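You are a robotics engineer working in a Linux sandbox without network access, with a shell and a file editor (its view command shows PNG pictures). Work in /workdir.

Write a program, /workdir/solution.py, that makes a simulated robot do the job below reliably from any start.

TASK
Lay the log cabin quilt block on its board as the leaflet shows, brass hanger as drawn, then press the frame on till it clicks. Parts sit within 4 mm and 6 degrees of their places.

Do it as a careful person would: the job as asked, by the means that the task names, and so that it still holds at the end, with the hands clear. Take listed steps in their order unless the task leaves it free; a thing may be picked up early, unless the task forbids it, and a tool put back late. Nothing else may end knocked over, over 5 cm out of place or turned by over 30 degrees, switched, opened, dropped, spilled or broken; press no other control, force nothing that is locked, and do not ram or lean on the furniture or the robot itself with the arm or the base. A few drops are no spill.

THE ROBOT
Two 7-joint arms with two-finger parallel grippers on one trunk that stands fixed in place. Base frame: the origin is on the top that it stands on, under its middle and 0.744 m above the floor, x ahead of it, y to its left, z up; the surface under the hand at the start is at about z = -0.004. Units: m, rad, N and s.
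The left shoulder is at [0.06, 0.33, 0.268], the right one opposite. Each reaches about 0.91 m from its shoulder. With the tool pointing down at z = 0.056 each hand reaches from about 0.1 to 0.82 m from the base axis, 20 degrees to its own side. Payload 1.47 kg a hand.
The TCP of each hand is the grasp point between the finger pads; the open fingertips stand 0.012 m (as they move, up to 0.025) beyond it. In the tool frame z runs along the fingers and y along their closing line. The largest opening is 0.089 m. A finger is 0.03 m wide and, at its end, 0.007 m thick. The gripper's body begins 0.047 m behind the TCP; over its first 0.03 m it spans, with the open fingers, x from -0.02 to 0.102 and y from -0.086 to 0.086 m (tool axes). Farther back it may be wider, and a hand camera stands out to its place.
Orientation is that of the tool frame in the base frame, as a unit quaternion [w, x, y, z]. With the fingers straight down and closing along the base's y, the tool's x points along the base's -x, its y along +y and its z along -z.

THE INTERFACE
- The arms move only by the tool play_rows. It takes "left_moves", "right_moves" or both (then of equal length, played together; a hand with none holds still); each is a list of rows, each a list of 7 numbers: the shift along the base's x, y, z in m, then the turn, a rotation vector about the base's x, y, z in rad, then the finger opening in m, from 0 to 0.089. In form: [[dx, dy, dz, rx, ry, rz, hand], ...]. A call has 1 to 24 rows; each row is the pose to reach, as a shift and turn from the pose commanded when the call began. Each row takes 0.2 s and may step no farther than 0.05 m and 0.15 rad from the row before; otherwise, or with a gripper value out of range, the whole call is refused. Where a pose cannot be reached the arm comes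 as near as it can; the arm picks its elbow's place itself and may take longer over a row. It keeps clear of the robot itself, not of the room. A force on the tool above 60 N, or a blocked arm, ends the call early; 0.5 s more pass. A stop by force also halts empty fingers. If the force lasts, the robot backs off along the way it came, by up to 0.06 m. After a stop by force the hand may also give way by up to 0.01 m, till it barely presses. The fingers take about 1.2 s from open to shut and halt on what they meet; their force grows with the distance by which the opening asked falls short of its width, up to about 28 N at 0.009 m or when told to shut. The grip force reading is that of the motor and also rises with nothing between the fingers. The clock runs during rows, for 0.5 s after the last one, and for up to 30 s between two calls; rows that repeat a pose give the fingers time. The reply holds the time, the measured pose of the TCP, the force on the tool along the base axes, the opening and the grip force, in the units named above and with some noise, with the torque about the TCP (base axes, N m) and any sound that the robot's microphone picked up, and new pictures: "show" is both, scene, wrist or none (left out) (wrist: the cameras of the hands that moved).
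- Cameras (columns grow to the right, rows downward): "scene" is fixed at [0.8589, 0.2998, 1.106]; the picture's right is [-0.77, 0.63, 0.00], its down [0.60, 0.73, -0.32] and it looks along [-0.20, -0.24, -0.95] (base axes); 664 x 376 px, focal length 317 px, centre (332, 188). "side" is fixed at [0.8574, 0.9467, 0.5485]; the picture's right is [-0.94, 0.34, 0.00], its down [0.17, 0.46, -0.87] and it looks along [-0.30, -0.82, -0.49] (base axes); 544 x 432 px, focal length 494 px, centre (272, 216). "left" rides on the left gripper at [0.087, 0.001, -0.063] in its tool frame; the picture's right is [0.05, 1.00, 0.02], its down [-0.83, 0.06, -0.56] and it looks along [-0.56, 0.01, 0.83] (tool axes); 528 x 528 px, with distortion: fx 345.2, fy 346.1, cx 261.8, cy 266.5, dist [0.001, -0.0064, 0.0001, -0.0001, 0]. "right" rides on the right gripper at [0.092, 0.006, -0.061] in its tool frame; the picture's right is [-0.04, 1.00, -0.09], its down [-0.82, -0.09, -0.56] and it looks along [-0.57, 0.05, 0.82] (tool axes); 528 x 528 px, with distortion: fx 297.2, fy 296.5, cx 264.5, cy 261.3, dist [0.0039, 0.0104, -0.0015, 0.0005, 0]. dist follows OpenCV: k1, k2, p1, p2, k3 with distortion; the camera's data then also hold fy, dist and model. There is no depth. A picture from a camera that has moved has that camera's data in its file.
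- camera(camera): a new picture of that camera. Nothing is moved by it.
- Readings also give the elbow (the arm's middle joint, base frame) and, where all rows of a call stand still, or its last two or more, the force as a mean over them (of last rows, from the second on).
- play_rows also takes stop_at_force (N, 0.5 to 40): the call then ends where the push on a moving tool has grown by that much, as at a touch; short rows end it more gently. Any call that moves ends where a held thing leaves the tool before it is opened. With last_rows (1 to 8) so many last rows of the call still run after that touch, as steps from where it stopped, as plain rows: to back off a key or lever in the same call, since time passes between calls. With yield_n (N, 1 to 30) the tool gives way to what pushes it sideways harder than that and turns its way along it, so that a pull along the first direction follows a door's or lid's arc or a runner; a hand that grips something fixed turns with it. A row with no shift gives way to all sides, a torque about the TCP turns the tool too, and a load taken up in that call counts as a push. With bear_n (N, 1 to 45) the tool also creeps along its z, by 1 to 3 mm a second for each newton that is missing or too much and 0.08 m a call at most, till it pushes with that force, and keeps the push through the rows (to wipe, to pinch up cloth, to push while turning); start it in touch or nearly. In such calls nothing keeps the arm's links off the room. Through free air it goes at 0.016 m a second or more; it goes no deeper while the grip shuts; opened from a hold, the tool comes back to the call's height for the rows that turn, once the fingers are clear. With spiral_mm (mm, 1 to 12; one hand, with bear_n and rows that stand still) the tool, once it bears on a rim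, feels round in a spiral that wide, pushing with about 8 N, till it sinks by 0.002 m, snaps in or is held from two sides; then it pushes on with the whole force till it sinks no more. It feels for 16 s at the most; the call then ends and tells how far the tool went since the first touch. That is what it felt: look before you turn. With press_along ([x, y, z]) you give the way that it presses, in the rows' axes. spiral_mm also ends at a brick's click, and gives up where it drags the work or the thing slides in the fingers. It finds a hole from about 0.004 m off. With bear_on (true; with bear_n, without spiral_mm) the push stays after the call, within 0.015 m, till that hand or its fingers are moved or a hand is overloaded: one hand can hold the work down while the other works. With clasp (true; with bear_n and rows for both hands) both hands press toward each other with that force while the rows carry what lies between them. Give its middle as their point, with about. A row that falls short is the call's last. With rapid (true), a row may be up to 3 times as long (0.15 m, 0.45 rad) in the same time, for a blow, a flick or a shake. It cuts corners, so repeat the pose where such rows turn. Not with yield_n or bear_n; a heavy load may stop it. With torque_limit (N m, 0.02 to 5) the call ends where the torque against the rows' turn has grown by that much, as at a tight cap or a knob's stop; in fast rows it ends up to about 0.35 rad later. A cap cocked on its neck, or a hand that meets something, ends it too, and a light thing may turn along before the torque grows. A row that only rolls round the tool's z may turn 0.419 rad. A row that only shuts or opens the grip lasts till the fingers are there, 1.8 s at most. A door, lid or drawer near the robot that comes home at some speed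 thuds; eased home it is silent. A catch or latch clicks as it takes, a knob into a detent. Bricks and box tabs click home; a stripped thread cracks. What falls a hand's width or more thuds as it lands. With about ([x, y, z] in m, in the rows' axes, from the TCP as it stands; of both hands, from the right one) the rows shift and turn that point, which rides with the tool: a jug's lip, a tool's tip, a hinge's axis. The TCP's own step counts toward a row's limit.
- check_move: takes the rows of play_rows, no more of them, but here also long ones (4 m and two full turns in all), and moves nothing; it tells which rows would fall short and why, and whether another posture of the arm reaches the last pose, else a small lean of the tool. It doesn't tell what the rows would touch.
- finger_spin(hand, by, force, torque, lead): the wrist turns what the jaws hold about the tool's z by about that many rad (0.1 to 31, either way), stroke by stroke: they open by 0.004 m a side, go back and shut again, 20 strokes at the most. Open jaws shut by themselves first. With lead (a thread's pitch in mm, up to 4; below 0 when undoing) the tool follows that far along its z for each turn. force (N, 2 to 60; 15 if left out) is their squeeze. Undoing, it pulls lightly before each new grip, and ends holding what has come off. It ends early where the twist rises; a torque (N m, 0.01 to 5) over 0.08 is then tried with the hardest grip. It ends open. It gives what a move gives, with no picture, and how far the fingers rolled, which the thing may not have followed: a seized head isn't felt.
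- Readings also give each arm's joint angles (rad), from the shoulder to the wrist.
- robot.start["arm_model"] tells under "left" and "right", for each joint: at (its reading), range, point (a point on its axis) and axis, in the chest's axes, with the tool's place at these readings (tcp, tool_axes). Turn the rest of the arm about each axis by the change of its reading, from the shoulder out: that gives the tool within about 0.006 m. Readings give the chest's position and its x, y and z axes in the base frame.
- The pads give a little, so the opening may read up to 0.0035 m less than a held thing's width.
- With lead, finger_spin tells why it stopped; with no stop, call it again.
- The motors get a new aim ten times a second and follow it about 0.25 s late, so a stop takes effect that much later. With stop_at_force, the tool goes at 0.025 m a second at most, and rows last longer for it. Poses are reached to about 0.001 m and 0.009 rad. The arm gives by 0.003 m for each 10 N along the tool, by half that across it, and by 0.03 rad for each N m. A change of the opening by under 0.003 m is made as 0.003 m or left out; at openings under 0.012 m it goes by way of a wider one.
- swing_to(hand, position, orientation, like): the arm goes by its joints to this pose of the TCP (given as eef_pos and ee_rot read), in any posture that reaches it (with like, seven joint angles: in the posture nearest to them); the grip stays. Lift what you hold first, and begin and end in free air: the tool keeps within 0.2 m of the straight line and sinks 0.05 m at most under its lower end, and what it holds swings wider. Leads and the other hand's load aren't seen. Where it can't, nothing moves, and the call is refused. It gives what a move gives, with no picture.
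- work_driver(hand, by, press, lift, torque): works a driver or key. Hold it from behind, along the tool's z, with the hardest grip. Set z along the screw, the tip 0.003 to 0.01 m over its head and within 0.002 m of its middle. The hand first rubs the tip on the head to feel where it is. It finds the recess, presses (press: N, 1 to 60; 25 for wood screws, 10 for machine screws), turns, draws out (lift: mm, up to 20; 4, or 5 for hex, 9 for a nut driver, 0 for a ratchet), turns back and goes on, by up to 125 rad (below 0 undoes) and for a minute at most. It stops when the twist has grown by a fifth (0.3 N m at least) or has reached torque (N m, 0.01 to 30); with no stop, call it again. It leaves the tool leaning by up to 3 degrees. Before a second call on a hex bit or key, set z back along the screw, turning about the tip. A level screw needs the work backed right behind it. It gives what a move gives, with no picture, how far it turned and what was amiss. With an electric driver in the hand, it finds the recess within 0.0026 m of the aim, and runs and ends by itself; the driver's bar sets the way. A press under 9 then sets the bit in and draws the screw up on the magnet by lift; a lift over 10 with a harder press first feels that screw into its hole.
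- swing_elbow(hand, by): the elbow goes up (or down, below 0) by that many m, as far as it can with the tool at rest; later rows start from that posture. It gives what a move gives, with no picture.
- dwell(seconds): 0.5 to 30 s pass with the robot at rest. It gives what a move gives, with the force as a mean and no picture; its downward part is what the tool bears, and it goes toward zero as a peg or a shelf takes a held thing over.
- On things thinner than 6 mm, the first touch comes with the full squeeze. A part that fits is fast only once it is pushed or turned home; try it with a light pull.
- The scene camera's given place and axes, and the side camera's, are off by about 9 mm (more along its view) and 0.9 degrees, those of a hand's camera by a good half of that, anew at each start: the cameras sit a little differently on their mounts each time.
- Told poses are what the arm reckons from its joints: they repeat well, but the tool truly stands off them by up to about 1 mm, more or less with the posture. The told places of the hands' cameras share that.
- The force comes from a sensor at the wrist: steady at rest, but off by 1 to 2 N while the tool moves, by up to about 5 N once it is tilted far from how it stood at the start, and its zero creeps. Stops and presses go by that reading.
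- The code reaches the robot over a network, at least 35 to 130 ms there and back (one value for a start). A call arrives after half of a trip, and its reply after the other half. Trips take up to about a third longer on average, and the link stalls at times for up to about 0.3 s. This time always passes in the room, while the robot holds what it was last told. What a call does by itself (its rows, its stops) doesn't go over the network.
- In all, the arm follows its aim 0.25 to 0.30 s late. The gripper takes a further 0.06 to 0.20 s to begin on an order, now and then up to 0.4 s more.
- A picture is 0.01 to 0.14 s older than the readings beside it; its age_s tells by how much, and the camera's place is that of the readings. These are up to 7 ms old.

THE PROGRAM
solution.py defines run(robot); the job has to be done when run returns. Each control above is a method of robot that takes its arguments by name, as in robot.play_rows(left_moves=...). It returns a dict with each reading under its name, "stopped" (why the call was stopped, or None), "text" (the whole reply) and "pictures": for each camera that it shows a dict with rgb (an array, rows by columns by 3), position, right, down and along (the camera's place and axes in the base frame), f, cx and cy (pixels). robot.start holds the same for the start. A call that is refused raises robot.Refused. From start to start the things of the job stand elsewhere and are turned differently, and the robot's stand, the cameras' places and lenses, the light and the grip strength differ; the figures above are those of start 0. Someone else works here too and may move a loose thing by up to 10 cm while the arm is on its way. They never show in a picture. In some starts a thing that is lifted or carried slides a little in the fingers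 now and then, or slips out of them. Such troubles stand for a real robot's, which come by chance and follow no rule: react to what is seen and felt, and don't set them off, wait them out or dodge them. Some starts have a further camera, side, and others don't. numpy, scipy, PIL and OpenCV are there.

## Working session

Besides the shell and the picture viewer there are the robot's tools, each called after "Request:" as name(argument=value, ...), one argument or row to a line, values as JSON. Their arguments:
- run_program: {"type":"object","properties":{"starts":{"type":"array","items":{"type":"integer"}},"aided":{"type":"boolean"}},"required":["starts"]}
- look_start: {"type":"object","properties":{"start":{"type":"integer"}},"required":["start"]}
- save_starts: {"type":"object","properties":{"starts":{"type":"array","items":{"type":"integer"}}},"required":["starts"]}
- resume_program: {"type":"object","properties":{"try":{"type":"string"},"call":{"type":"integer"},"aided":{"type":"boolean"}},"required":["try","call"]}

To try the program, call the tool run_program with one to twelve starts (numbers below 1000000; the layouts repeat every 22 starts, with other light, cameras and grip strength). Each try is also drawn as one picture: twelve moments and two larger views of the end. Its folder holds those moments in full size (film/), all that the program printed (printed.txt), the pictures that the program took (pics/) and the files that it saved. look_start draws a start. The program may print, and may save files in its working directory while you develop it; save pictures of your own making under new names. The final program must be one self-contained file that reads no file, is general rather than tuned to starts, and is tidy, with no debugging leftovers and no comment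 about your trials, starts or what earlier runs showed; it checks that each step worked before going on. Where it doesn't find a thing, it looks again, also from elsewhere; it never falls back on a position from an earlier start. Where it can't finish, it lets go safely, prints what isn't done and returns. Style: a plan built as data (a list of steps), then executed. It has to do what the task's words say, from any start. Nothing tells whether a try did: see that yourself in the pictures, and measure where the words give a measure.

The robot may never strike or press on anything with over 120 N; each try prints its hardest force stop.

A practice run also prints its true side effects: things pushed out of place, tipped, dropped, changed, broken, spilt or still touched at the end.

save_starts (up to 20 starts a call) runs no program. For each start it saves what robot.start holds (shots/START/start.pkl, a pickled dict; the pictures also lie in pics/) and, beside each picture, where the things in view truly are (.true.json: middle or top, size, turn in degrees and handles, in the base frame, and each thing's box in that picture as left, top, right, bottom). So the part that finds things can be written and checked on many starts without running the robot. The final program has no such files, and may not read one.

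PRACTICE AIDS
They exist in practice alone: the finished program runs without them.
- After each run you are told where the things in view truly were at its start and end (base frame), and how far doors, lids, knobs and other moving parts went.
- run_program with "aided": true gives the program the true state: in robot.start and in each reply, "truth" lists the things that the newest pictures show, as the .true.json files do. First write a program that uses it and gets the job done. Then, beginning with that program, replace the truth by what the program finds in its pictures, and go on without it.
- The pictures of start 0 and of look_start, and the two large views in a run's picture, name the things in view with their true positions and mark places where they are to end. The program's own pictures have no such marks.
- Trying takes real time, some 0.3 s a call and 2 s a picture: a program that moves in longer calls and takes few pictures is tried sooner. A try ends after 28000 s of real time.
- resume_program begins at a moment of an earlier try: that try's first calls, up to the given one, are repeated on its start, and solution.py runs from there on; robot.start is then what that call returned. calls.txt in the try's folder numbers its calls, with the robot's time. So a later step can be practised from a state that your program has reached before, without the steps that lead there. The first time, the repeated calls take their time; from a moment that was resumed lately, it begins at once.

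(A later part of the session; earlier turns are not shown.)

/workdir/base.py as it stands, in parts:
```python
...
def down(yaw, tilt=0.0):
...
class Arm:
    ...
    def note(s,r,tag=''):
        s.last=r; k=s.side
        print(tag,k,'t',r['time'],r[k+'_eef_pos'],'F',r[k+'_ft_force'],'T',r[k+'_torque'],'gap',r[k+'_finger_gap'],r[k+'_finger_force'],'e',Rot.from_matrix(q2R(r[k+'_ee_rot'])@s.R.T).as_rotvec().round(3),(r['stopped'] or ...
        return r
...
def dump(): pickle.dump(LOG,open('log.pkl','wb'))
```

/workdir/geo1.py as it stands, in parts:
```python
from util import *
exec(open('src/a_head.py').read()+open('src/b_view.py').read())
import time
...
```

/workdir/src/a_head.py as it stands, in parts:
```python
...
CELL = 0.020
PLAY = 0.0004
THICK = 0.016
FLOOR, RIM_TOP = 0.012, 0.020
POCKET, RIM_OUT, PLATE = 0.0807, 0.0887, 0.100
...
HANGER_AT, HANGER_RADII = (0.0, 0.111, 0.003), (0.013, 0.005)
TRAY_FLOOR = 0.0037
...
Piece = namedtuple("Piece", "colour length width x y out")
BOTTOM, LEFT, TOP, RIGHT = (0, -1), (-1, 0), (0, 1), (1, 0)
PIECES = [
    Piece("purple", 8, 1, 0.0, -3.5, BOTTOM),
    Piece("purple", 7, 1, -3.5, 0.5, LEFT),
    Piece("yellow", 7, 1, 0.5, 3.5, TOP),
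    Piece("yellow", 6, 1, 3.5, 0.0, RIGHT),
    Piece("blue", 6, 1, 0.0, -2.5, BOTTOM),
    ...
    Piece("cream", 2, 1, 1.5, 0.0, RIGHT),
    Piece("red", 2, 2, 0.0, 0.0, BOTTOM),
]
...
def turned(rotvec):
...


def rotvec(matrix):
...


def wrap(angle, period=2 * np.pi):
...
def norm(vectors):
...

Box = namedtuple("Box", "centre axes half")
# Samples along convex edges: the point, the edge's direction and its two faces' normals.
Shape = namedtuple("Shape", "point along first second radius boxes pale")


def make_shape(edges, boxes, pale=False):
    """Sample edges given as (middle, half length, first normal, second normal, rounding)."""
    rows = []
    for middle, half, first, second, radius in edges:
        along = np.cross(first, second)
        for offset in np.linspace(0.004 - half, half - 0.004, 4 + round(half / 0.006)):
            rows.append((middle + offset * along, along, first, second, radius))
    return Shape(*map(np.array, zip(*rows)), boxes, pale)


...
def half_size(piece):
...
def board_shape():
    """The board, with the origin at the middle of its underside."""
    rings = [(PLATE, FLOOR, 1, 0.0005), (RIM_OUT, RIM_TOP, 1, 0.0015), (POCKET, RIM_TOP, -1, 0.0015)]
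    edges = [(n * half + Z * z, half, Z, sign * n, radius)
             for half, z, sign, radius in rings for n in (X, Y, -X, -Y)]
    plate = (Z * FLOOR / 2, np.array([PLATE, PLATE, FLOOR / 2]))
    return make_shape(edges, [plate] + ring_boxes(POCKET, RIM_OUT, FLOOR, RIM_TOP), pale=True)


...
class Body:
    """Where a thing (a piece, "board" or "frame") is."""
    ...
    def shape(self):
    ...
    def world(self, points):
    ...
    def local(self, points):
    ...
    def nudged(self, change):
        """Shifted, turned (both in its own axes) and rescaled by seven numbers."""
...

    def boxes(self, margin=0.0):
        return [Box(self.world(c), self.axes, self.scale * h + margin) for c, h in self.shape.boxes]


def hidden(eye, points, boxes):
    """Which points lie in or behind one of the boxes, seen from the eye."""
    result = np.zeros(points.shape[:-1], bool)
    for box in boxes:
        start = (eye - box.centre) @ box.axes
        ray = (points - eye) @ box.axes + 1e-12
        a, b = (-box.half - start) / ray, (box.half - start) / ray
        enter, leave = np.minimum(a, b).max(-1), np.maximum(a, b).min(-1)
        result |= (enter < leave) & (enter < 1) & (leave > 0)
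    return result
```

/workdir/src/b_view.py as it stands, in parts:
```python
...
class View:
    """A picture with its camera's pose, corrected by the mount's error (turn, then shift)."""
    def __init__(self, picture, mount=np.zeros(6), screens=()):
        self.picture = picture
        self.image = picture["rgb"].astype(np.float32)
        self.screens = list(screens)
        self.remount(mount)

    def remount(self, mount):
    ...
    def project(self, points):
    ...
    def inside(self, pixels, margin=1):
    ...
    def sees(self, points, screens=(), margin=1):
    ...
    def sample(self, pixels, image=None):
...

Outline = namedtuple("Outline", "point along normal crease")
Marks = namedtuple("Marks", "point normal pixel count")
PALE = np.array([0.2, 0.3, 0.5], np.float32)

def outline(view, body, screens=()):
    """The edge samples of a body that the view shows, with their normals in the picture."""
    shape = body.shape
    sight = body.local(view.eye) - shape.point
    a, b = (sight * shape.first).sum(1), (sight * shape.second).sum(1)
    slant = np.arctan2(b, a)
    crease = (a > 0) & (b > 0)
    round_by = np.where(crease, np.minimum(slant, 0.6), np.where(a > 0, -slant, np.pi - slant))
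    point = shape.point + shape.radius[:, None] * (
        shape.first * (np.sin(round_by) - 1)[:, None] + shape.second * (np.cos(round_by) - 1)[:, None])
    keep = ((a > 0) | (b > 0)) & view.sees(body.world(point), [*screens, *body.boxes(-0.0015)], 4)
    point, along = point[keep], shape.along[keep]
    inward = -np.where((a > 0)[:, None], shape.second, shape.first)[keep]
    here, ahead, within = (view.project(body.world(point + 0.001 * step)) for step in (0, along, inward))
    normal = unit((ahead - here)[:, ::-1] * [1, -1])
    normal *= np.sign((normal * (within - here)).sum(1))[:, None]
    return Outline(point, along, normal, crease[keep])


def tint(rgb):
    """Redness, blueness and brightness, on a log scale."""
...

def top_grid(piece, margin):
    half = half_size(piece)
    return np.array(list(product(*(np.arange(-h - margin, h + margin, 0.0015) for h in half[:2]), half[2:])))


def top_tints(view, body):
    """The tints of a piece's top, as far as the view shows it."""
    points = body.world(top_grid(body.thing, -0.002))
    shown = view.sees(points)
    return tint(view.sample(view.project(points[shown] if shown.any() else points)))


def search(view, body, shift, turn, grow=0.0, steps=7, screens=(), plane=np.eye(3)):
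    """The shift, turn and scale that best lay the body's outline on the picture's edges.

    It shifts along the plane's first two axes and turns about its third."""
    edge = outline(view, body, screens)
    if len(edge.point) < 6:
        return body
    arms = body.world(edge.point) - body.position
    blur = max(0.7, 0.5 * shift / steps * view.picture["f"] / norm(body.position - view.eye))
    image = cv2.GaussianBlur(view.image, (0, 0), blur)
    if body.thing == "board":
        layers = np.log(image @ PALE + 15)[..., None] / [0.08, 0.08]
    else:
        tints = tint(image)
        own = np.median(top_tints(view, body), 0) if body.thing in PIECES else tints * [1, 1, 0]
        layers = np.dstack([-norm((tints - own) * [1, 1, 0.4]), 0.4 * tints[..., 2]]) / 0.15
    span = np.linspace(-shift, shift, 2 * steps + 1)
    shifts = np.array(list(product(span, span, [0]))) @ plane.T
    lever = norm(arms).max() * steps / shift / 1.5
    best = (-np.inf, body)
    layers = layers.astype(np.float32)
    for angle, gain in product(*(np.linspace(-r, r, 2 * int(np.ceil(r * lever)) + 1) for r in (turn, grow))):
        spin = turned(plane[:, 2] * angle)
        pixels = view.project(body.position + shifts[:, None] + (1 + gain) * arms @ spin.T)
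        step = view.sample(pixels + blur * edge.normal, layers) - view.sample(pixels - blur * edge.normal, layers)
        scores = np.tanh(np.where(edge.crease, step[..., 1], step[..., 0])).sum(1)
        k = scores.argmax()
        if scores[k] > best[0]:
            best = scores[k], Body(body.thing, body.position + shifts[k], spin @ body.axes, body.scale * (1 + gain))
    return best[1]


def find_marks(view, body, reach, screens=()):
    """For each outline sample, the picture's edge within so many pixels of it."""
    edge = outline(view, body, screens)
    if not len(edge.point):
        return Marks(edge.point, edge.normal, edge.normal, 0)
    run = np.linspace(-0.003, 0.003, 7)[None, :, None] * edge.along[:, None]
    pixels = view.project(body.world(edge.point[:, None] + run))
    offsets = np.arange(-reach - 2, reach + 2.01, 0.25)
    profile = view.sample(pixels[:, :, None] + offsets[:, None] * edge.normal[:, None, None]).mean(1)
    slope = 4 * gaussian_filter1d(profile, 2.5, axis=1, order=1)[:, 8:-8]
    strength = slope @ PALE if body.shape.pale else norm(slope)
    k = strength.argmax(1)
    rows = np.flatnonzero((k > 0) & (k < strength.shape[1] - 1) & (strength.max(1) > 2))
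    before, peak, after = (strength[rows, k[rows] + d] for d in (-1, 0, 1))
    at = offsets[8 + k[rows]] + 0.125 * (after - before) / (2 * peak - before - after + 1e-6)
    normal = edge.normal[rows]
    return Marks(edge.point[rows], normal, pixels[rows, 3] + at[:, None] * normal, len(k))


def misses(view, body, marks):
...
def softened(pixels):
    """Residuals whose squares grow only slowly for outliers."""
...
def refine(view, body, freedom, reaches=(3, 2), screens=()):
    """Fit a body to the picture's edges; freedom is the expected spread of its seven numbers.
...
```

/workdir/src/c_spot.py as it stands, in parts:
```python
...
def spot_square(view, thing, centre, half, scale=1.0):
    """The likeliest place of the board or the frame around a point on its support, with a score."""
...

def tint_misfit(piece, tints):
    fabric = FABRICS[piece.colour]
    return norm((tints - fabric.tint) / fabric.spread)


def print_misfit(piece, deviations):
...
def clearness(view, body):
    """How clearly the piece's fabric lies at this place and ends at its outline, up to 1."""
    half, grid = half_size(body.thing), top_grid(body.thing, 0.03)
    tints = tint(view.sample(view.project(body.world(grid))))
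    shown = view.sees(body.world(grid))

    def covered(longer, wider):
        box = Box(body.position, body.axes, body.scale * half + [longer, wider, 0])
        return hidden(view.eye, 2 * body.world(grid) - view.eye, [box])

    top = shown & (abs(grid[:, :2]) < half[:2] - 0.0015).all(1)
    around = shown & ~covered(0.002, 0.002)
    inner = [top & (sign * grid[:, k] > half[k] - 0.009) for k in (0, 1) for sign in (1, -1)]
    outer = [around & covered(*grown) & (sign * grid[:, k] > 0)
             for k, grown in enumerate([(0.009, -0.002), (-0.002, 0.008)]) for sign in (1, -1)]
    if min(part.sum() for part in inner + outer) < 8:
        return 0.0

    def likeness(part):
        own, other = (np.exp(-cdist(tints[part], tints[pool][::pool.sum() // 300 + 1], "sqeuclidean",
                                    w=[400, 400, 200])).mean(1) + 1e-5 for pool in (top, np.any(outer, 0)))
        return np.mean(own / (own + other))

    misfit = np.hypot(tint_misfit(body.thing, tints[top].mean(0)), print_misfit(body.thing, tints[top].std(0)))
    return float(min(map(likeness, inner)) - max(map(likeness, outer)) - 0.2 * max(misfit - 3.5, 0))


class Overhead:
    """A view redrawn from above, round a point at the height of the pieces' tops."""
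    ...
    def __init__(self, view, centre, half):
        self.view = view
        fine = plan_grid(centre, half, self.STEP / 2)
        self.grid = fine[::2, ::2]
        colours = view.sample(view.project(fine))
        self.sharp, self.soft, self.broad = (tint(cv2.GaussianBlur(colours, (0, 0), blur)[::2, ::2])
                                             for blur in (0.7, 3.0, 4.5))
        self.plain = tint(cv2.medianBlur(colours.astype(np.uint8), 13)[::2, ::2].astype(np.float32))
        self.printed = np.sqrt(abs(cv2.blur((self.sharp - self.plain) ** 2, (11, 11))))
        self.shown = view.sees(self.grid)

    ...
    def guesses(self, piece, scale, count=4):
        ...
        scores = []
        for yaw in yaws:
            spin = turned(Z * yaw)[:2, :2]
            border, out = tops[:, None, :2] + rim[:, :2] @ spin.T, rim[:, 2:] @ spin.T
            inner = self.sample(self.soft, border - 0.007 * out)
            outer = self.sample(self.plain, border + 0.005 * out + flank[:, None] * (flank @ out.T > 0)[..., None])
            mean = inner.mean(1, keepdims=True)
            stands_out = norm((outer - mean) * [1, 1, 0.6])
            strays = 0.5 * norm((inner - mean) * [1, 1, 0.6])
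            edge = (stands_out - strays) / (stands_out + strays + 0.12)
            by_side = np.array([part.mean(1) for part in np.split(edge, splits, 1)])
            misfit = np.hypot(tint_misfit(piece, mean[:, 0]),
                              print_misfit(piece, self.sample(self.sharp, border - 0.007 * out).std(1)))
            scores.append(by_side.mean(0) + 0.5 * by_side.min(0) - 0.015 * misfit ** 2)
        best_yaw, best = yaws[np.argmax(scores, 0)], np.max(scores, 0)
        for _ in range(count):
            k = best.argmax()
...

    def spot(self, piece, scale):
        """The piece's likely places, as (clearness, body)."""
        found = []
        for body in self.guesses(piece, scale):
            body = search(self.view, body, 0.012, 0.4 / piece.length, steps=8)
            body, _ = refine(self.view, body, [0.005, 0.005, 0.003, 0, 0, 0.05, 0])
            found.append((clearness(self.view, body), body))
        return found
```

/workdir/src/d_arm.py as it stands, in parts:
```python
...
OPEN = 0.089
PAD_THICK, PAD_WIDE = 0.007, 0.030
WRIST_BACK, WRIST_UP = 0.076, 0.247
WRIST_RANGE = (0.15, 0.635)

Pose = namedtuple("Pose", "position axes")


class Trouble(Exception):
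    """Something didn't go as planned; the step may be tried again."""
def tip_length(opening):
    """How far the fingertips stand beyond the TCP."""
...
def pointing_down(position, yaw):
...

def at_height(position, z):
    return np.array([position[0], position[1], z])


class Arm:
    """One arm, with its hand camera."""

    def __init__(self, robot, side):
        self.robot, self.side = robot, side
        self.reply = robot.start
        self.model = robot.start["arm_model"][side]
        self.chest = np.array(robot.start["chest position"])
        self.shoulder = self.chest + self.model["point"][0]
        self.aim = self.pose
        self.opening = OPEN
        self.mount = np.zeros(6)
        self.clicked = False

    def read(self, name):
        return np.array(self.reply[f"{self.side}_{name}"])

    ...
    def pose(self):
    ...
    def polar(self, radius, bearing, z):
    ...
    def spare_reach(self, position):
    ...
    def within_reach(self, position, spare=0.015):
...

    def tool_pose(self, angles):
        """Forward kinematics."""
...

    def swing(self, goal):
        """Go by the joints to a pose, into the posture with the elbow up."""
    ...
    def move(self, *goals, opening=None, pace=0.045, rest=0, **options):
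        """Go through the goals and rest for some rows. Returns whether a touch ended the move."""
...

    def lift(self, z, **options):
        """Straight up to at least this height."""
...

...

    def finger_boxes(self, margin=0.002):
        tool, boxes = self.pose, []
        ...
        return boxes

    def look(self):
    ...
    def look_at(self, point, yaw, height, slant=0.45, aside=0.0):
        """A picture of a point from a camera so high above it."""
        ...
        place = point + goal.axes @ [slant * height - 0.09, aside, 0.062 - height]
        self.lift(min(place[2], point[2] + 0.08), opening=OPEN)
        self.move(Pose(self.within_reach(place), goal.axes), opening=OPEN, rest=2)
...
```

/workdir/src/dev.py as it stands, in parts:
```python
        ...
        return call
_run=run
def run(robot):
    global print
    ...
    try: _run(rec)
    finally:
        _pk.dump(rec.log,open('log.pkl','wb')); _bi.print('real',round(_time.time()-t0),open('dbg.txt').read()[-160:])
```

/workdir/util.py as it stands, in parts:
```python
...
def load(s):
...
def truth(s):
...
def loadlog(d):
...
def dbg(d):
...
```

View /workdir/v/a.png

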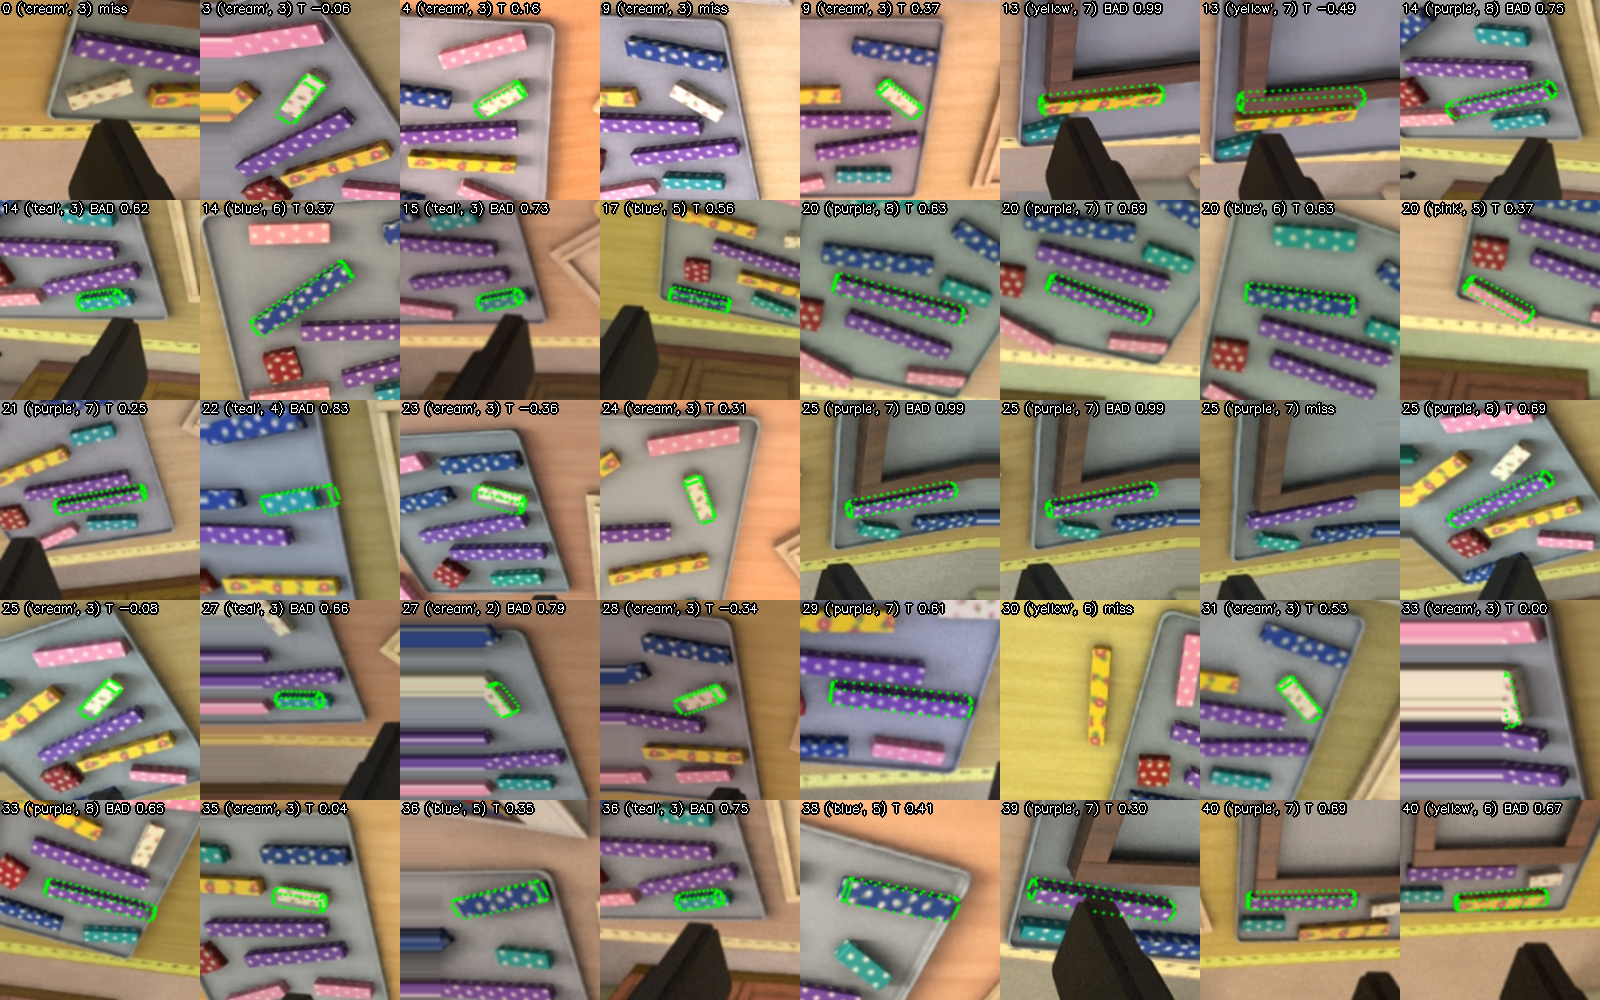

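```bash
cd /workdir && python - <<'EOF'
s=open('src/b_view.py').read()
s=s.replace('Outline = namedtuple("Outline", "point along normal crease")','Outline = namedtuple("Outline", "point along normal kind")\nTOP_EDGE, CREASE, FLANK_EDGE = range(3)')
s=s.replace("    return Outline(point, along, normal, crease[keep])","""    kind = np.where(crease, CREASE, np.where((a > 0) & (shape.first[:, 2] > 0), TOP_EDGE, FLANK_EDGE))
    return Outline(point, along, normal, kind[keep])""")
old=s[s.index('    image = cv2.GaussianBlur(view.image, (0, 0), blur)'):s.index("    span = np.linspace(-shift")]
s=s.replace(old,"    layers = edge_layers(view, body, blur)\n").replace("    layers = layers.astype(np.float32)\n","")
s=s.replace("np.tanh(np.where(edge.crease, step[..., 1], step[..., 0])).sum(1)","np.tanh(step[:, np.arange(len(arms)), edge.kind]).sum(1)")
s=s.replace("def search(",'''def edge_layers(view, body, blur):
    """For each kind of edge, an image that rises across it toward the body's inside."""
    image = cv2.GaussianBlur(view.image, (0, 0), blur)
    if body.thing == "board":
        return np.dstack([np.log(image @ PALE + 15) / 0.08] * 3)
    tints = tint(image)
    apart = tints - np.median(top_tints(view, body), 0)
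    return np.dstack([-norm(apart * [1, 1, 0.5]), 0.4 * tints[..., 2], -norm(apart[..., :2])]).astype(np.float32) / 0.15


def search(''')
old=s[s.index("def top_grid"):s.index("    shown = view.sees(points)")]
s=s.replace(old,'''def top_grid(half, margin):
    """Points over a box's top and a margin round it."""
    return np.array(list(product(*(np.arange(-h - margin, h + margin, 0.0015) for h in half[:2]), half[2:])))


def top_tints(view, body):
    """The tints of a body's top, as far as the view shows it."""
    points = body.world(np.concatenate([centre + top_grid(half, -0.002) for centre, half in body.shape.boxes]))
''')
s=s.replace("body.shape.pale",'body.thing == "board"')
s+='''

def calibrate(views, boards, height):
    """The error of a camera's mount and the board's place, from its fits in several views."""
    marks = [find_marks(view, board, 2) for view, board in zip(views, boards)]
    start = Body("board", at_height(boards[0].position, height), turned(Z * boards[0].yaw), boards[0].scale)
    quarters = [turned(Z * (board.yaw - start.yaw - wrap(board.yaw - start.yaw, np.pi / 2))) for board in boards]
    marks = [m._replace(point=m.point @ quarter.T) for m, quarter in zip(marks, quarters)]

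    def board_of(numbers):
        return start.nudged(np.r_[numbers[6:8], 0, 0, 0, numbers[8:]])

    def errors(numbers):
        for view in views:
            view.remount(numbers[:6])
        return np.concatenate([misses(view, board_of(numbers), m) for view, m in zip(views, marks)])

    rough = least_squares(lambda n: np.r_[errors(n), n / 0.02], np.zeros(10), x_scale=0.01).x
    fine = least_squares(lambda n: np.r_[softened(errors(n)), n / 0.02], rough, x_scale=0.01).x
    return fine[:6], board_of(fine), float(np.median(abs(errors(fine))))
'''
open('src/b_view.py','w').write(s)

s=open('src/a_head.py').read()
s=s.replace(" boxes pale"," boxes").replace(", pale=False","").replace(", boxes, pale)",", boxes)").replace(", pale=True","")
s=s.replace('Box = namedtuple','''def at_height(position, z):
    return np.array([position[0], position[1], z])


Pose = namedtuple("Pose", "position axes")
Box = namedtuple''')
s=s.replace('Piece("red", 2, 2, 0.0, 0.0, BOTTOM)','Piece("red", 2, 2, 0.0, 0.0, MIDDLE)')
s=s.replace("BOTTOM, LEFT, TOP, RIGHT = (0, -1), (-1, 0), (0, 1), (1, 0)","BOTTOM, LEFT, TOP, RIGHT, MIDDLE = (0, -1, 0), (-1, 0, 0), (0, 1, 0), (1, 0, 0), (0, 0, 0)")
s=s.replace('''    def boxes(self''','''    def relative_to(self, pose):
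        return replace(self, position=(self.position - pose.position) @ pose.axes, axes=pose.axes.T @ self.axes)

    def carried_by(self, pose):
        return replace(self, position=pose.position + pose.axes @ self.position, axes=pose.axes @ self.axes)

    def boxes(self''')
open('src/a_head.py','w').write(s)

s=open('src/c_spot.py').read()
s=s.replace("half, grid = half_size(body.thing), top_grid(body.thing, 0.03)","half = half_size(body.thing)\n    grid = top_grid(half, 0.03)")
s=s.replace("strays = 0.5 * norm((inner - mean) * [1, 1, 0.6])","strays = np.maximum(norm((inner - mean) * [1, 1, 0.6]) - 0.7 * norm(pattern), 0)")
s=s.replace("def tint_misfit",'''def hanger_evidence(view, board):
    """How plainly the view shows a ring at the hanger's place."""
    rays = np.array([turned(Z * angle)[:, 1] for angle in np.linspace(-2, 2, 21)])
    centres = HANGER_AT + np.array(list(product(*[np.linspace(-0.002, 0.002, 5)] * 2, [0])))[:, None]
    steps = []
    for radius in HANGER_RADII:
        within, without = (tint(view.sample(view.project(board.world(centres + (radius + d) * rays))))
                           for d in (-0.0015, 0.0015))
        steps.append(np.percentile(norm(within - without), 30, axis=1))
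    return float(np.min(steps, 0).max() * view.sees(board.world(HANGER_AT)))


def turned_to_hanger(views, board):
    """The board with its y toward the hanger; None if the views leave that in doubt."""
    boards = [replace(board, axes=board.axes @ turned(Z * k * np.pi / 2)) for k in range(4)]
    evidence = [np.mean([hanger_evidence(view, b) for view in views]) for b in boards]
    print("hanger", np.array(evidence))  # DEV
    return boards[np.argmax(evidence)] if max(evidence) > 1.5 * sorted(evidence)[2] + 0.02 else None


def tint_misfit''')
open('src/c_spot.py','w').write(s)

s=open('src/d_arm.py').read()
s=s.replace('Pose = namedtuple("Pose", "position axes")\n\n','').replace('''def at_height(position, z):
    return np.array([position[0], position[1], z])


''','')
s=s.replace("WRIST_RANGE = (0.15, 0.635)","WRIST_RANGE = (0.15, 0.635)\nHIGH = 0.38\nTOUCH = 3.0")
s=s.replace("        self.clicked = False\n","        self.clicked = False\n        self.parked = False\n        self.held = None\n")
s=s.replace('''    def tool_pose(''','''    def easy_yaw(self, position, yaw, period=np.pi):
        """Of the yaws that serve equally, the one that turns the camera away from the robot."""
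        ahead = 0.7 * self.bearing(position)
        return ahead + wrap(yaw - ahead, period)

    def tips_at(self, position, yaw, opening):
        """The pose with the fingertips at a place: upright, or leaning as far as the reach demands."""
        excess = self.radius(position) - self.radius(self.within_reach(position + Z * 0.06))
        lean = -np.arcsin(np.clip(excess / WRIST_UP, -0.5, 0.5))
        axes = turned(lean * turned(Z * self.bearing(position))[:, 1]) @ pointing_down(position, yaw).axes
        return Pose(position - tip_length(opening) * axes[:, 2], axes)

    def tip_corners(self):
        tool = self.pose
        corners = product((PAD_WIDE / 2, -PAD_WIDE / 2), np.array([1, -1]) * (self.gap / 2 + PAD_THICK))
        return tool.position + np.array([(x, y, tip_length(self.gap)) for x, y in corners]) @ tool.axes.T

    def tool_pose(''')
old=s[s.index("    def lift("):s.index("    def finger_boxes")]
s=s.replace(old,'''    def shift(self, by, **options):
        return self.move(Pose(self.aim.position + by, self.aim.axes), **options)

    def settle(self, goal):
        """Go to a pose, and make up for what the arm misses it by."""
        self.move(goal, pace=0.02, rest=1)
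        for _ in range(2):
            off, spin = goal.position - self.pose.position, goal.axes @ self.pose.axes.T
            if norm(off[:2]) > 0.00025 or norm(rotvec(spin)) > 0.003:
                self.move(Pose(self.aim.position + off, spin @ self.aim.axes), rest=1)

    def lift(self, z, **options):
        """Straight up to at least this height."""
        if self.aim.position[2] < z - 0.001:
            self.shift(Z * (z - self.aim.position[2]), **options)

    def lower(self, by):
        """Slowly down. Returns whether it touched something."""
        return self.shift(-Z * by, pace=0.004, stop_at_force=TOUCH)

    def set_fingers(self, opening):
        self.move(self.aim, opening=opening, rest=2)

    def rise(self):
        """Up to above everything on the table."""
        if self.aim.position[2] < HIGH - 0.005:
            self.lift(0.07)
            self.move(*(pointing_down(self.within_reach(at_height(self.aim.position, z)), self.yaw)
                        for z in np.linspace(self.aim.position[2], HIGH, 3)[1:]))

    def park(self):
        if not self.parked:
            bearing = 1.35 * np.sign(self.shoulder[1])
            self.rise()
            self.swing(pointing_down(self.polar(0.36, bearing, HIGH), bearing))
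            self.parked = True

    def travel(self, goal, **options):
        """Go to a pose; with an empty hand and a long way, over everything on the table."""
        if self.held is None and norm((goal.position - self.aim.position)[:2]) > 0.16:
            self.rise()
            self.swing(Pose(self.within_reach(at_height(goal.position, HIGH)), goal.axes))
        self.move(goal, **options)

    def feel_top(self, position, yaw, spread):
        """The height of what lies at a place, by touch with shut fingers; None if nothing is met."""
        self.set_fingers(0.0)
        self.move(self.tips_at(position + Z * (spread + 0.03), yaw, 0.0), self.tips_at(position + Z * spread, yaw, 0.0))
        return self.tip_corners()[:, 2].min() if self.lower(2 * spread) else None

''')
old=s[s.index("        self.lift(min(place[2]"):]
s=s.replace(old,'''        self.lift(min(place[2], point[2] + 0.08))
        self.travel(Pose(self.within_reach(place), goal.axes), opening=None if self.held else OPEN, rest=2)
        return self.look()

    def sweep(self, bearings):
        """Pictures of the table from high above, at these bearings toward the arm's own side."""
        self.rise()
        views = []
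        for bearing in np.sign(self.shoulder[1]) * bearings:
            upright = pointing_down(self.polar(0.56, bearing, HIGH), bearing)
            self.swing(Pose(upright.position, upright.axes @ turned(Y * 0.35)))
            self.set_fingers(OPEN)
            views.append(self.look())
        return views
''')
open('src/d_arm.py','w').write(s)
EOF
cat > src/e_job.py <<'EOF'


# ---------------------------------------------------------------- the job

# How freely refine() may shift, turn and rescale a body.
ANYHOW = (0.01, 0.01, 0.01, 0.02, 0.02, 0.03, 0)
LEVEL = (0.005, 0.005, 0, 0, 0, 0.03, 0)
IN_GRIP = (0.002, 0.001, 0.0005, 0, 0.01, 0.005, 0)

GRIP_DEPTH = 0.0075
STAND_OFF = 0.0025
CARRY = 0.045


def name(thing):
    return thing if isinstance(thing, str) else f"{thing.colour} {thing.length} x {thing.width} piece"


def require(condition, complaint):
    if not condition:
        raise Trouble(complaint)


def shows_fabric(view, body):
    tints = top_tints(view, body)
    print("   fabric", tint_misfit(body.thing, tints.mean(0)).round(1), print_misfit(body.thing, tints.std(0)).round(1))  # DEV
    return tint_misfit(body.thing, tints.mean(0)) < 6


class Job:
    """What is known of the things on the table, and the actions on them."""

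    def __init__(self, robot):
        self.robot = robot
        self.arms = [Arm(robot, side) for side in ("left", "right")]
        self.board = None
        self.sweeps = 0
        self.overview = {}
        self.loose = {}
        self.laid = {}

    @property
    def scale(self):
        return self.board.scale

    @property
    def table(self):
        return self.board.position[2]

    def use(self, arm):
        """Get the other arm out of this one's way."""
        for other in self.arms:
            if other is not arm:
                other.park()
        arm.parked = False
        return arm

    def arm_for(self, *places):
        """The arm that best reaches all the places, or else the first."""
        def merit(arm):
            spare = [arm.spare_reach(at_height(place, self.table + 0.08)) for place in places]
            return 1 + min(spare) if min(spare) > 0.015 else spare[0]

        return max(self.arms, key=merit)

    # ---- looking

    def survey(self):
        bearings = np.array([0.6, -0.1, -0.8]) + 0.3 * np.sin(2 * self.sweeps)
        self.sweeps += 1
        self.overview = {arm: self.use(arm).sweep(bearings) for arm in self.arms}

    def find_board(self):
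        self.survey()
        score, board = max((spot_square(view, "board", at_height(view.eye, 0.0), 0.35)
                            for views in self.overview.values() for view in views), key=lambda found: found[0])
        print("board", score, board.position)  # DEV
        require(score > 0.3, "no board is in sight")
        self.board = board

    def calibrate_camera(self, first):
        """Measure a hand camera's mount on the board; the nearer arm comes first and also feels its height."""
        nearer = self.arm_for(self.board.position)
        arm = self.use(next(arm for arm in self.arms if (arm is nearer) == first))
        views, boards, centre = [], [], self.board.position
        for twist, height, aside in [(1.5, 0.30, 0), (2.3, 0.22, 0.03), (0.5, 0.17, -0.03),
                                     (-0.7, 0.28, 0.06), (-1.5, 0.19, 0), (-2.3, 0.28, -0.06)]:
            yaw = arm.bearing(centre) + twist
            if min(other.radius(centre + 0.13 * turned(Z * yaw)[:, 0]) for other in self.arms) < 0.2:
                continue
            view = arm.look_at(centre, yaw, height, aside=aside)
            board = search(view, spot_square(view, "board", centre, 0.12)[1], 0.012, 0.05, 0.1, 5)
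            board, share = refine(view, search(view, board, 0.003, 0.01, 0.02, 3), ANYHOW)
            print("cal", board.position, round(board.scale, 3), round(share, 2))  # DEV
            if share > 0.5:
                views.append(view)
                boards.append(board)
                centre = at_height(board.position, self.table)
        require(len(views) >= 3, "the board's edges don't show")
        self.board = replace(self.board, position=centre)
        height = self.table
        if first:
            floor = arm.feel_top(centre + Z * FLOOR, arm.bearing(centre), 0.025)
            require(floor is not None, "the board wasn't felt")
            height = floor - FLOOR * boards[0].scale
        mount, board, error = calibrate(views, boards, height)
        print("mount", mount, board.position, board.scale, error)  # DEV
        require(error < 0.6, "the pictures of the board disagree")
        board = turned_to_hanger(views, board)
        require(board, "the hanger doesn't show")
        arm.mount, self.board = mount, board
        for view in self.overview[arm]:
            view.remount(mount)

    def overheads(self):
        top = self.table + TRAY_FLOOR + THICK * self.scale
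        return [Overhead(view, arm.polar(0.5, arm.bearing(view.eye), top), 0.36)
                for arm, views in self.overview.items() for view in views]

    def sightings(self, overheads, thing):
        """Where the pictures show a loose thing, the clearest first, as (clearness, body)."""
        found = []
        for overhead in overheads:
            found += overhead.spot(thing, self.scale)
            if any(score > 0.95 for score, _ in found):
                break
        return sorted((f for f in found if f[0] > 0.2), key=lambda f: -f[0])

    def find_parts(self):
        overheads = self.overheads()
        for thing in [*PIECES, "frame"]:
            for score, body in self.sightings(overheads, thing)[:1]:
                print(name(thing), round(score, 2), body.position)  # DEV
                self.loose[thing] = body

    def guesses(self, thing):
        """Places to look for a thing: where it was, what shows round there, and what a new survey shows."""
        if thing in self.loose:
            yield self.loose[thing]
            place = at_height(self.loose[thing].position, self.table + TRAY_FLOOR + THICK * self.scale)
            arm = self.use(self.arm_for(place))
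            view = arm.look_at(place, arm.bearing(place), 0.32, slant=0.55)
            yield from (body for _, body in self.sightings([Overhead(view, place, 0.2)], thing)[:2])
        self.survey()
        yield from (body for _, body in self.sightings(self.overheads(), thing)[:3])

    def locate(self, thing, goal):
        """Find a loose thing from close by. Returns the arm that is over it, and the body."""
        for guess in self.guesses(thing):
            arm = self.use(self.arm_for(guess.position, goal))
            yaw = arm.easy_yaw(guess.position, guess.yaw)
            view = arm.look_at(guess.position, yaw, 0.27 if thing == "frame" else 0.2, slant=0.5)
            top = at_height(guess.position, self.table + TRAY_FLOOR + THICK * self.scale)
            for score, body in self.sightings([Overhead(view, top, 0.13)], thing)[:1]:
                print("   close", arm.side, round(score, 2), body.position, body.position - guess.position)  # DEV
                if score > 0.6:
                    self.loose[thing] = body
                    return arm, body
        raise Trouble(f"the {name(thing)} wasn't found")

    def block_boxes(self):
        return [box for body in self.laid.values() for box in body.carried_by(self.board).boxes(0.002)]

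    def see_board(self, view, screens=()):
        """Bring the board's place up to date. Returns whether the view shows it about where it was."""
        screens = [*screens, *self.block_boxes()]
        board, share = refine(view, search(view, self.board, 0.005, 0.02, steps=5, screens=screens), LEVEL,
                              screens=screens)
        print("   board", round(share, 2), (board.position - self.board.position)[:2] * 1e3, round(board.yaw - self.board.yaw, 4))  # DEV
        if share > 0.5:
            self.board = board
        return share > 0.5

    # ---- handling

    def seat(self, piece):
        """Where a piece lies when it is snug against its outer neighbour."""
        pitch, out = CELL - PLAY, np.array(piece.out)
        middle = [piece.x * pitch, piece.y * pitch, FLOOR + THICK / 2] + out * (POCKET - 4 * pitch)
        return Body(piece, self.board.world(middle), self.board.axes @ turned(Z * out[0] * np.pi / 2), self.scale)

    def pick_up(self, arm, body):
        piece, half = body.thing, half_size(body.thing) * self.scale
        yaw = arm.easy_yaw(body.position, body.yaw, np.pi / piece.width)
        top = arm.feel_top(body.position + Z * half[2], yaw, 0.01)
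        require(top is not None, "nothing was felt there")
        print("   top", round((top - body.position[2] - half[2]) * 1e3, 2), round((top - self.table - 2 * half[2]) * 1e3, 2))  # DEV
        opening = 2 * half[1] + 0.006
        arm.shift(Z * 0.005)
        arm.set_fingers(opening)
        view = arm.look()
        body = before = Body(piece, at_height(body.position, top - half[2]), turned(Z * yaw), self.scale)
        body, share = refine(view, search(view, body, 0.003, 0.02, steps=5), LEVEL)
        print("   hover", round(share, 2), before.local(body.position) * 1e3, round(body.yaw - before.yaw, 4))  # DEV
        require(share > 0.4 and shows_fabric(view, body), "it isn't under the fingers")
        arm.move(arm.tips_at(at_height(body.position, top + 0.004), body.yaw, opening), rest=1)
        require(not arm.lower(0.004 + GRIP_DEPTH), "the fingers met something beside it")
        arm.set_fingers(2 * half[1] - 0.006)
        arm.held = body.relative_to(arm.pose)
        print("   gap", arm.gap, 2 * half[1], arm.held.position * 1e3)  # DEV
        require(abs(arm.gap - 2 * half[1]) < 0.002, "the fingers didn't close on its width")
        arm.shift(Z * (self.table + CARRY + half[2] - body.position[2]), pace=0.015)

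    def holding_at(self, arm, goal):
        """The tool's pose that puts the held thing at a goal."""
        axes = goal.axes @ arm.held.axes.T
        return Pose(goal.position - axes @ arm.held.position, axes)

    def lay(self, piece):
        print("LAY", name(piece))  # DEV
        arm, body = self.locate(piece, self.seat(piece).position)
        self.pick_up(arm, body)
        half = half_size(piece) * self.scale
        yaw = arm.easy_yaw(self.seat(piece).position, self.seat(piece).yaw, np.pi / piece.width)

        def entry(height):
            seat = self.seat(piece)
            place = at_height(seat.position - STAND_OFF * self.board.axes @ piece.out, self.table + height + half[2])
            return self.holding_at(arm, Pose(place, turned(Z * (yaw + wrap(seat.yaw - yaw, np.pi / 2)))))

        over = (FLOOR + THICK) * self.scale + 0.004
        arm.move(entry(CARRY), pace=0.03, rest=1)
        for _ in range(2):
            view = arm.look()
            was = arm.held.carried_by(arm.pose)
            held, share = refine(view, was, IN_GRIP, (5, 2))
            print("   held", round(share, 2), was.local(held.position) * 1e3, rotvec(was.axes.T @ held.axes))  # DEV
            require(share > 0.4, "it has slipped")
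            arm.held = held.relative_to(arm.pose)
            require(self.see_board(view, held.boxes(0.002)), "the board has moved")
            arm.settle(entry(over))
            print("   off", (arm.pose.position - entry(over).position) * 1e3, rotvec(arm.pose.axes @ entry(over).axes.T))  # DEV
        touched = arm.lower(0.006 + 2 * half[2])
        left = arm.held.carried_by(arm.pose).position[2] - self.seat(piece).position[2]
        print("   down", touched, round(left * 1e3, 2), (arm.pose.position - entry(over).position) * 1e3, arm.read("ft_force"), arm.read("torque"))  # DEV
        require(left < 2 * half[2] - 0.004, "it didn't go in")
        arm.shift(Z * 0.001)
        out = self.board.axes @ piece.out
        arm.shift(out * ((self.seat(piece).position - arm.held.carried_by(arm.pose).position) @ out + 0.0003), pace=0.001)
        print("   slid", self.seat(piece).local(arm.held.carried_by(arm.pose).position) * 1e3, arm.read("ft_force"))  # DEV
        arm.set_fingers(2 * half[1] + 0.005)
        arm.held = None
        arm.shift(Z * 0.03, pace=0.015)
        self.laid[piece] = self.seat(piece).relative_to(self.board)
        del self.loose[piece]
        view = arm.look_at(self.board.position, yaw, 0.2)
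        self.see_board(view)
        seat = self.seat(piece)
        del self.laid[piece]
        screens = [box for b in self.laid.values() for box in b.carried_by(self.board).boxes(-0.001)] + self.board.boxes(-0.001)
        body, share = refine(view, seat, LEVEL, screens=screens)
        print("   laid", round(share, 2), seat.local(body.position) * 1e3, round(body.yaw - seat.yaw, 4), shows_fabric(view, body))  # DEV
        self.laid[piece] = body.relative_to(self.board)

    def withdraw(self):
        for arm in self.arms:
            arm.park()


def run(robot):
    job = Job(robot)
    job.find_board()
    job.calibrate_camera(True)
    job.calibrate_camera(False)
    job.find_parts()
    for piece in PIECES:
        job.lay(piece)
        checkpoint(job)  # DEV
    job.withdraw()
    checkpoint(job)  # DEV
EOF
python - <<'EOF'
s=open('/workdir/src/c_spot.py').read()
old=s[s.index("    def spot(self"):]
s=s.replace(old,'''    def spot(self, thing, scale):
        """The likely places of a piece or the frame, as (clearness, body)."""
        if thing == "frame":
            score, body = spot_square(self.view, thing, self.centre - Z * THICK * scale, self.half, scale)
            if score < 0.2:
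                return []
            body, share = refine(self.view, search(self.view, body, 0.012, 0.05), LYING)
            return [(min(score, 1.0) * share, body)]
        bodies = [refine(self.view, search(self.view, body, 0.012, 0.4 / thing.length, steps=8), LYING)[0]
                  for body in self.guesses(thing, scale)]
        return [(clearness(self.view, body), body) for body in bodies]
''').replace("        self.view = view\n        fine","        self.view, self.centre, self.half = view, centre, half\n        fine")
open('/workdir/src/c_spot.py','w').write(s)
s=open('/workdir/src/e_job.py').read()
blk=s[s.index("# How freely"):s.index("GRIP_DEPTH =")]
open('/workdir/src/e_job.py','w').write(s.replace(blk,''))
s=open('/workdir/src/b_view.py').read()
s=s.replace("np.float32)\n\n\ndef outline","np.float32)\n\n"+blk.replace("LEVEL =","LYING = (0.005, 0.005, 0.003, 0, 0, 0.05, 0)\nLEVEL =")+"\ndef outline")
open('/workdir/src/b_view.py','w').write(s)
s=open('/workdir/src/dev.py').read()
s=s.replace("_run=run\n",'''def checkpoint(job):
    f=lambda b:(tuple(b.thing) if not isinstance(b.thing,str) else b.thing,b.position,b.axes,b.scale)
    _pk.dump(dict(board=f(job.board),loose=[f(b) for b in job.loose.values()],laid=[f(b) for b in job.laid.values()],arms=[(a.mount,a.parked,a.opening) for a in job.arms],t=job.robot.t),open(f'ck{len(job.robot.log)-1}.pkl','wb'))
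def restore(job,path):
    d=_pk.load(open('/workdir/runs/'+path,'rb')); g=lambda t:Body(t[0] if isinstance(t[0],str) else Piece(*t[0]),*t[1:])
    job.board=g(d['board']); job.loose={b.thing:b for b in map(g,d['loose'])}; job.laid={b.thing:b for b in map(g,d['laid'])}
    for a,x in zip(job.arms,d['arms']): a.mount,a.parked,a.opening=x
_run=run
''').replace("    finally:\n","    except Trouble as e: print('TROUBLE',e)\n    finally:\n").replace("[-160:]","[-90:]")
open('/workdir/src/dev.py','w').write(s)
EOF
cat > build.sh <<'EOF'
cd /workdir; cat src/a_head.py src/b_view.py src/c_spot.py src/d_arm.py src/e_job.py $@ src/dev.py > solution.py; python -m py_compile solution.py
EOF
sh build.sh; cat > t_cal.py <<'EOF'
from util import *
import time
exec(''.join(open('src/'+f).read() for f in('a_head.py','b_view.py','c_spot.py','d_arm.py')))
np.set_printoptions(precision=4,suppress=True,linewidth=200)
class R: pass
for run in ('008_start7','008_start30'):
  L=loadlog(run)
  for side in('left','right'):
    V=[];B=[];t0=time.time()
    for i,t in dbg(run):
        if t.startswith('cal '+side):
            r=R(); r.start=L[0][2]; a=Arm(r,side); a.reply=L[i-1][2]; v=View(L[i][2]['pictures'][side],screens=a.finger_boxes())
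            c=np.array(t.split('[')[1].split(']')[0].split(),float)
            b=search(v,spot_square(v,'board',c,.12)[1],.012,.05,.1,5); b,q=refine(v,search(v,b,.003,.01,.02,3),ANYHOW); V.append(v);B.append(b); print(round(q,2),end=' ')
    m,b,e=calibrate(V,B,truth(int(run.split('start')[1]))[1]['block frame']['foot_top_z'][0]-.0037); print(m,b.position,b.scale,e,time.time()-t0); turned_to_hanger(V,b)
EOF
python t_cal.py
```

```text
0.91 0.92 0.93 0.93 0.89 0.92 [-0.0013  0.0005  0.0068  0.0001 -0.0039 -0.0053] [ 0.5841 -0.003   0.0003] 1.0496385932768264 0.20580256120248713 1.1756956577301025
hanger [0.0217 0.3747 0.0146 0.015 ]
0.99 0.92 0.95 0.94 0.99 0.97 [ 0.0026 -0.0002  0.0047  0.0054  0.0028  0.002 ] [ 0.5835 -0.0035  0.0003] 1.046501266500201 0.17552128359896554 1.1046059131622314
hanger [0.028  0.3463 0.0213 0.0215]
0.97 0.98 0.98 0.99 1.0 0.97 [-0.007  -0.0005 -0.01   -0.0039 -0.0061  0.0127] [ 0.5724  0.2375 -0.0037] 0.9606691774657092 0.19352773252351804 1.1635301113128662
hanger [0.1893 0.0154 0.0157 0.0185]
0.96 0.89 0.97 1.0 1.0 0.92 [ 0.0001 -0.0075  0.0004  0.0051 -0.0008  0.0012] [ 0.5727  0.2375 -0.0037] 0.9584253211011232 0.16811841154200213 1.0250184535980225
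hanger [0.3184 0.0234 0.0231 0.0166]
```

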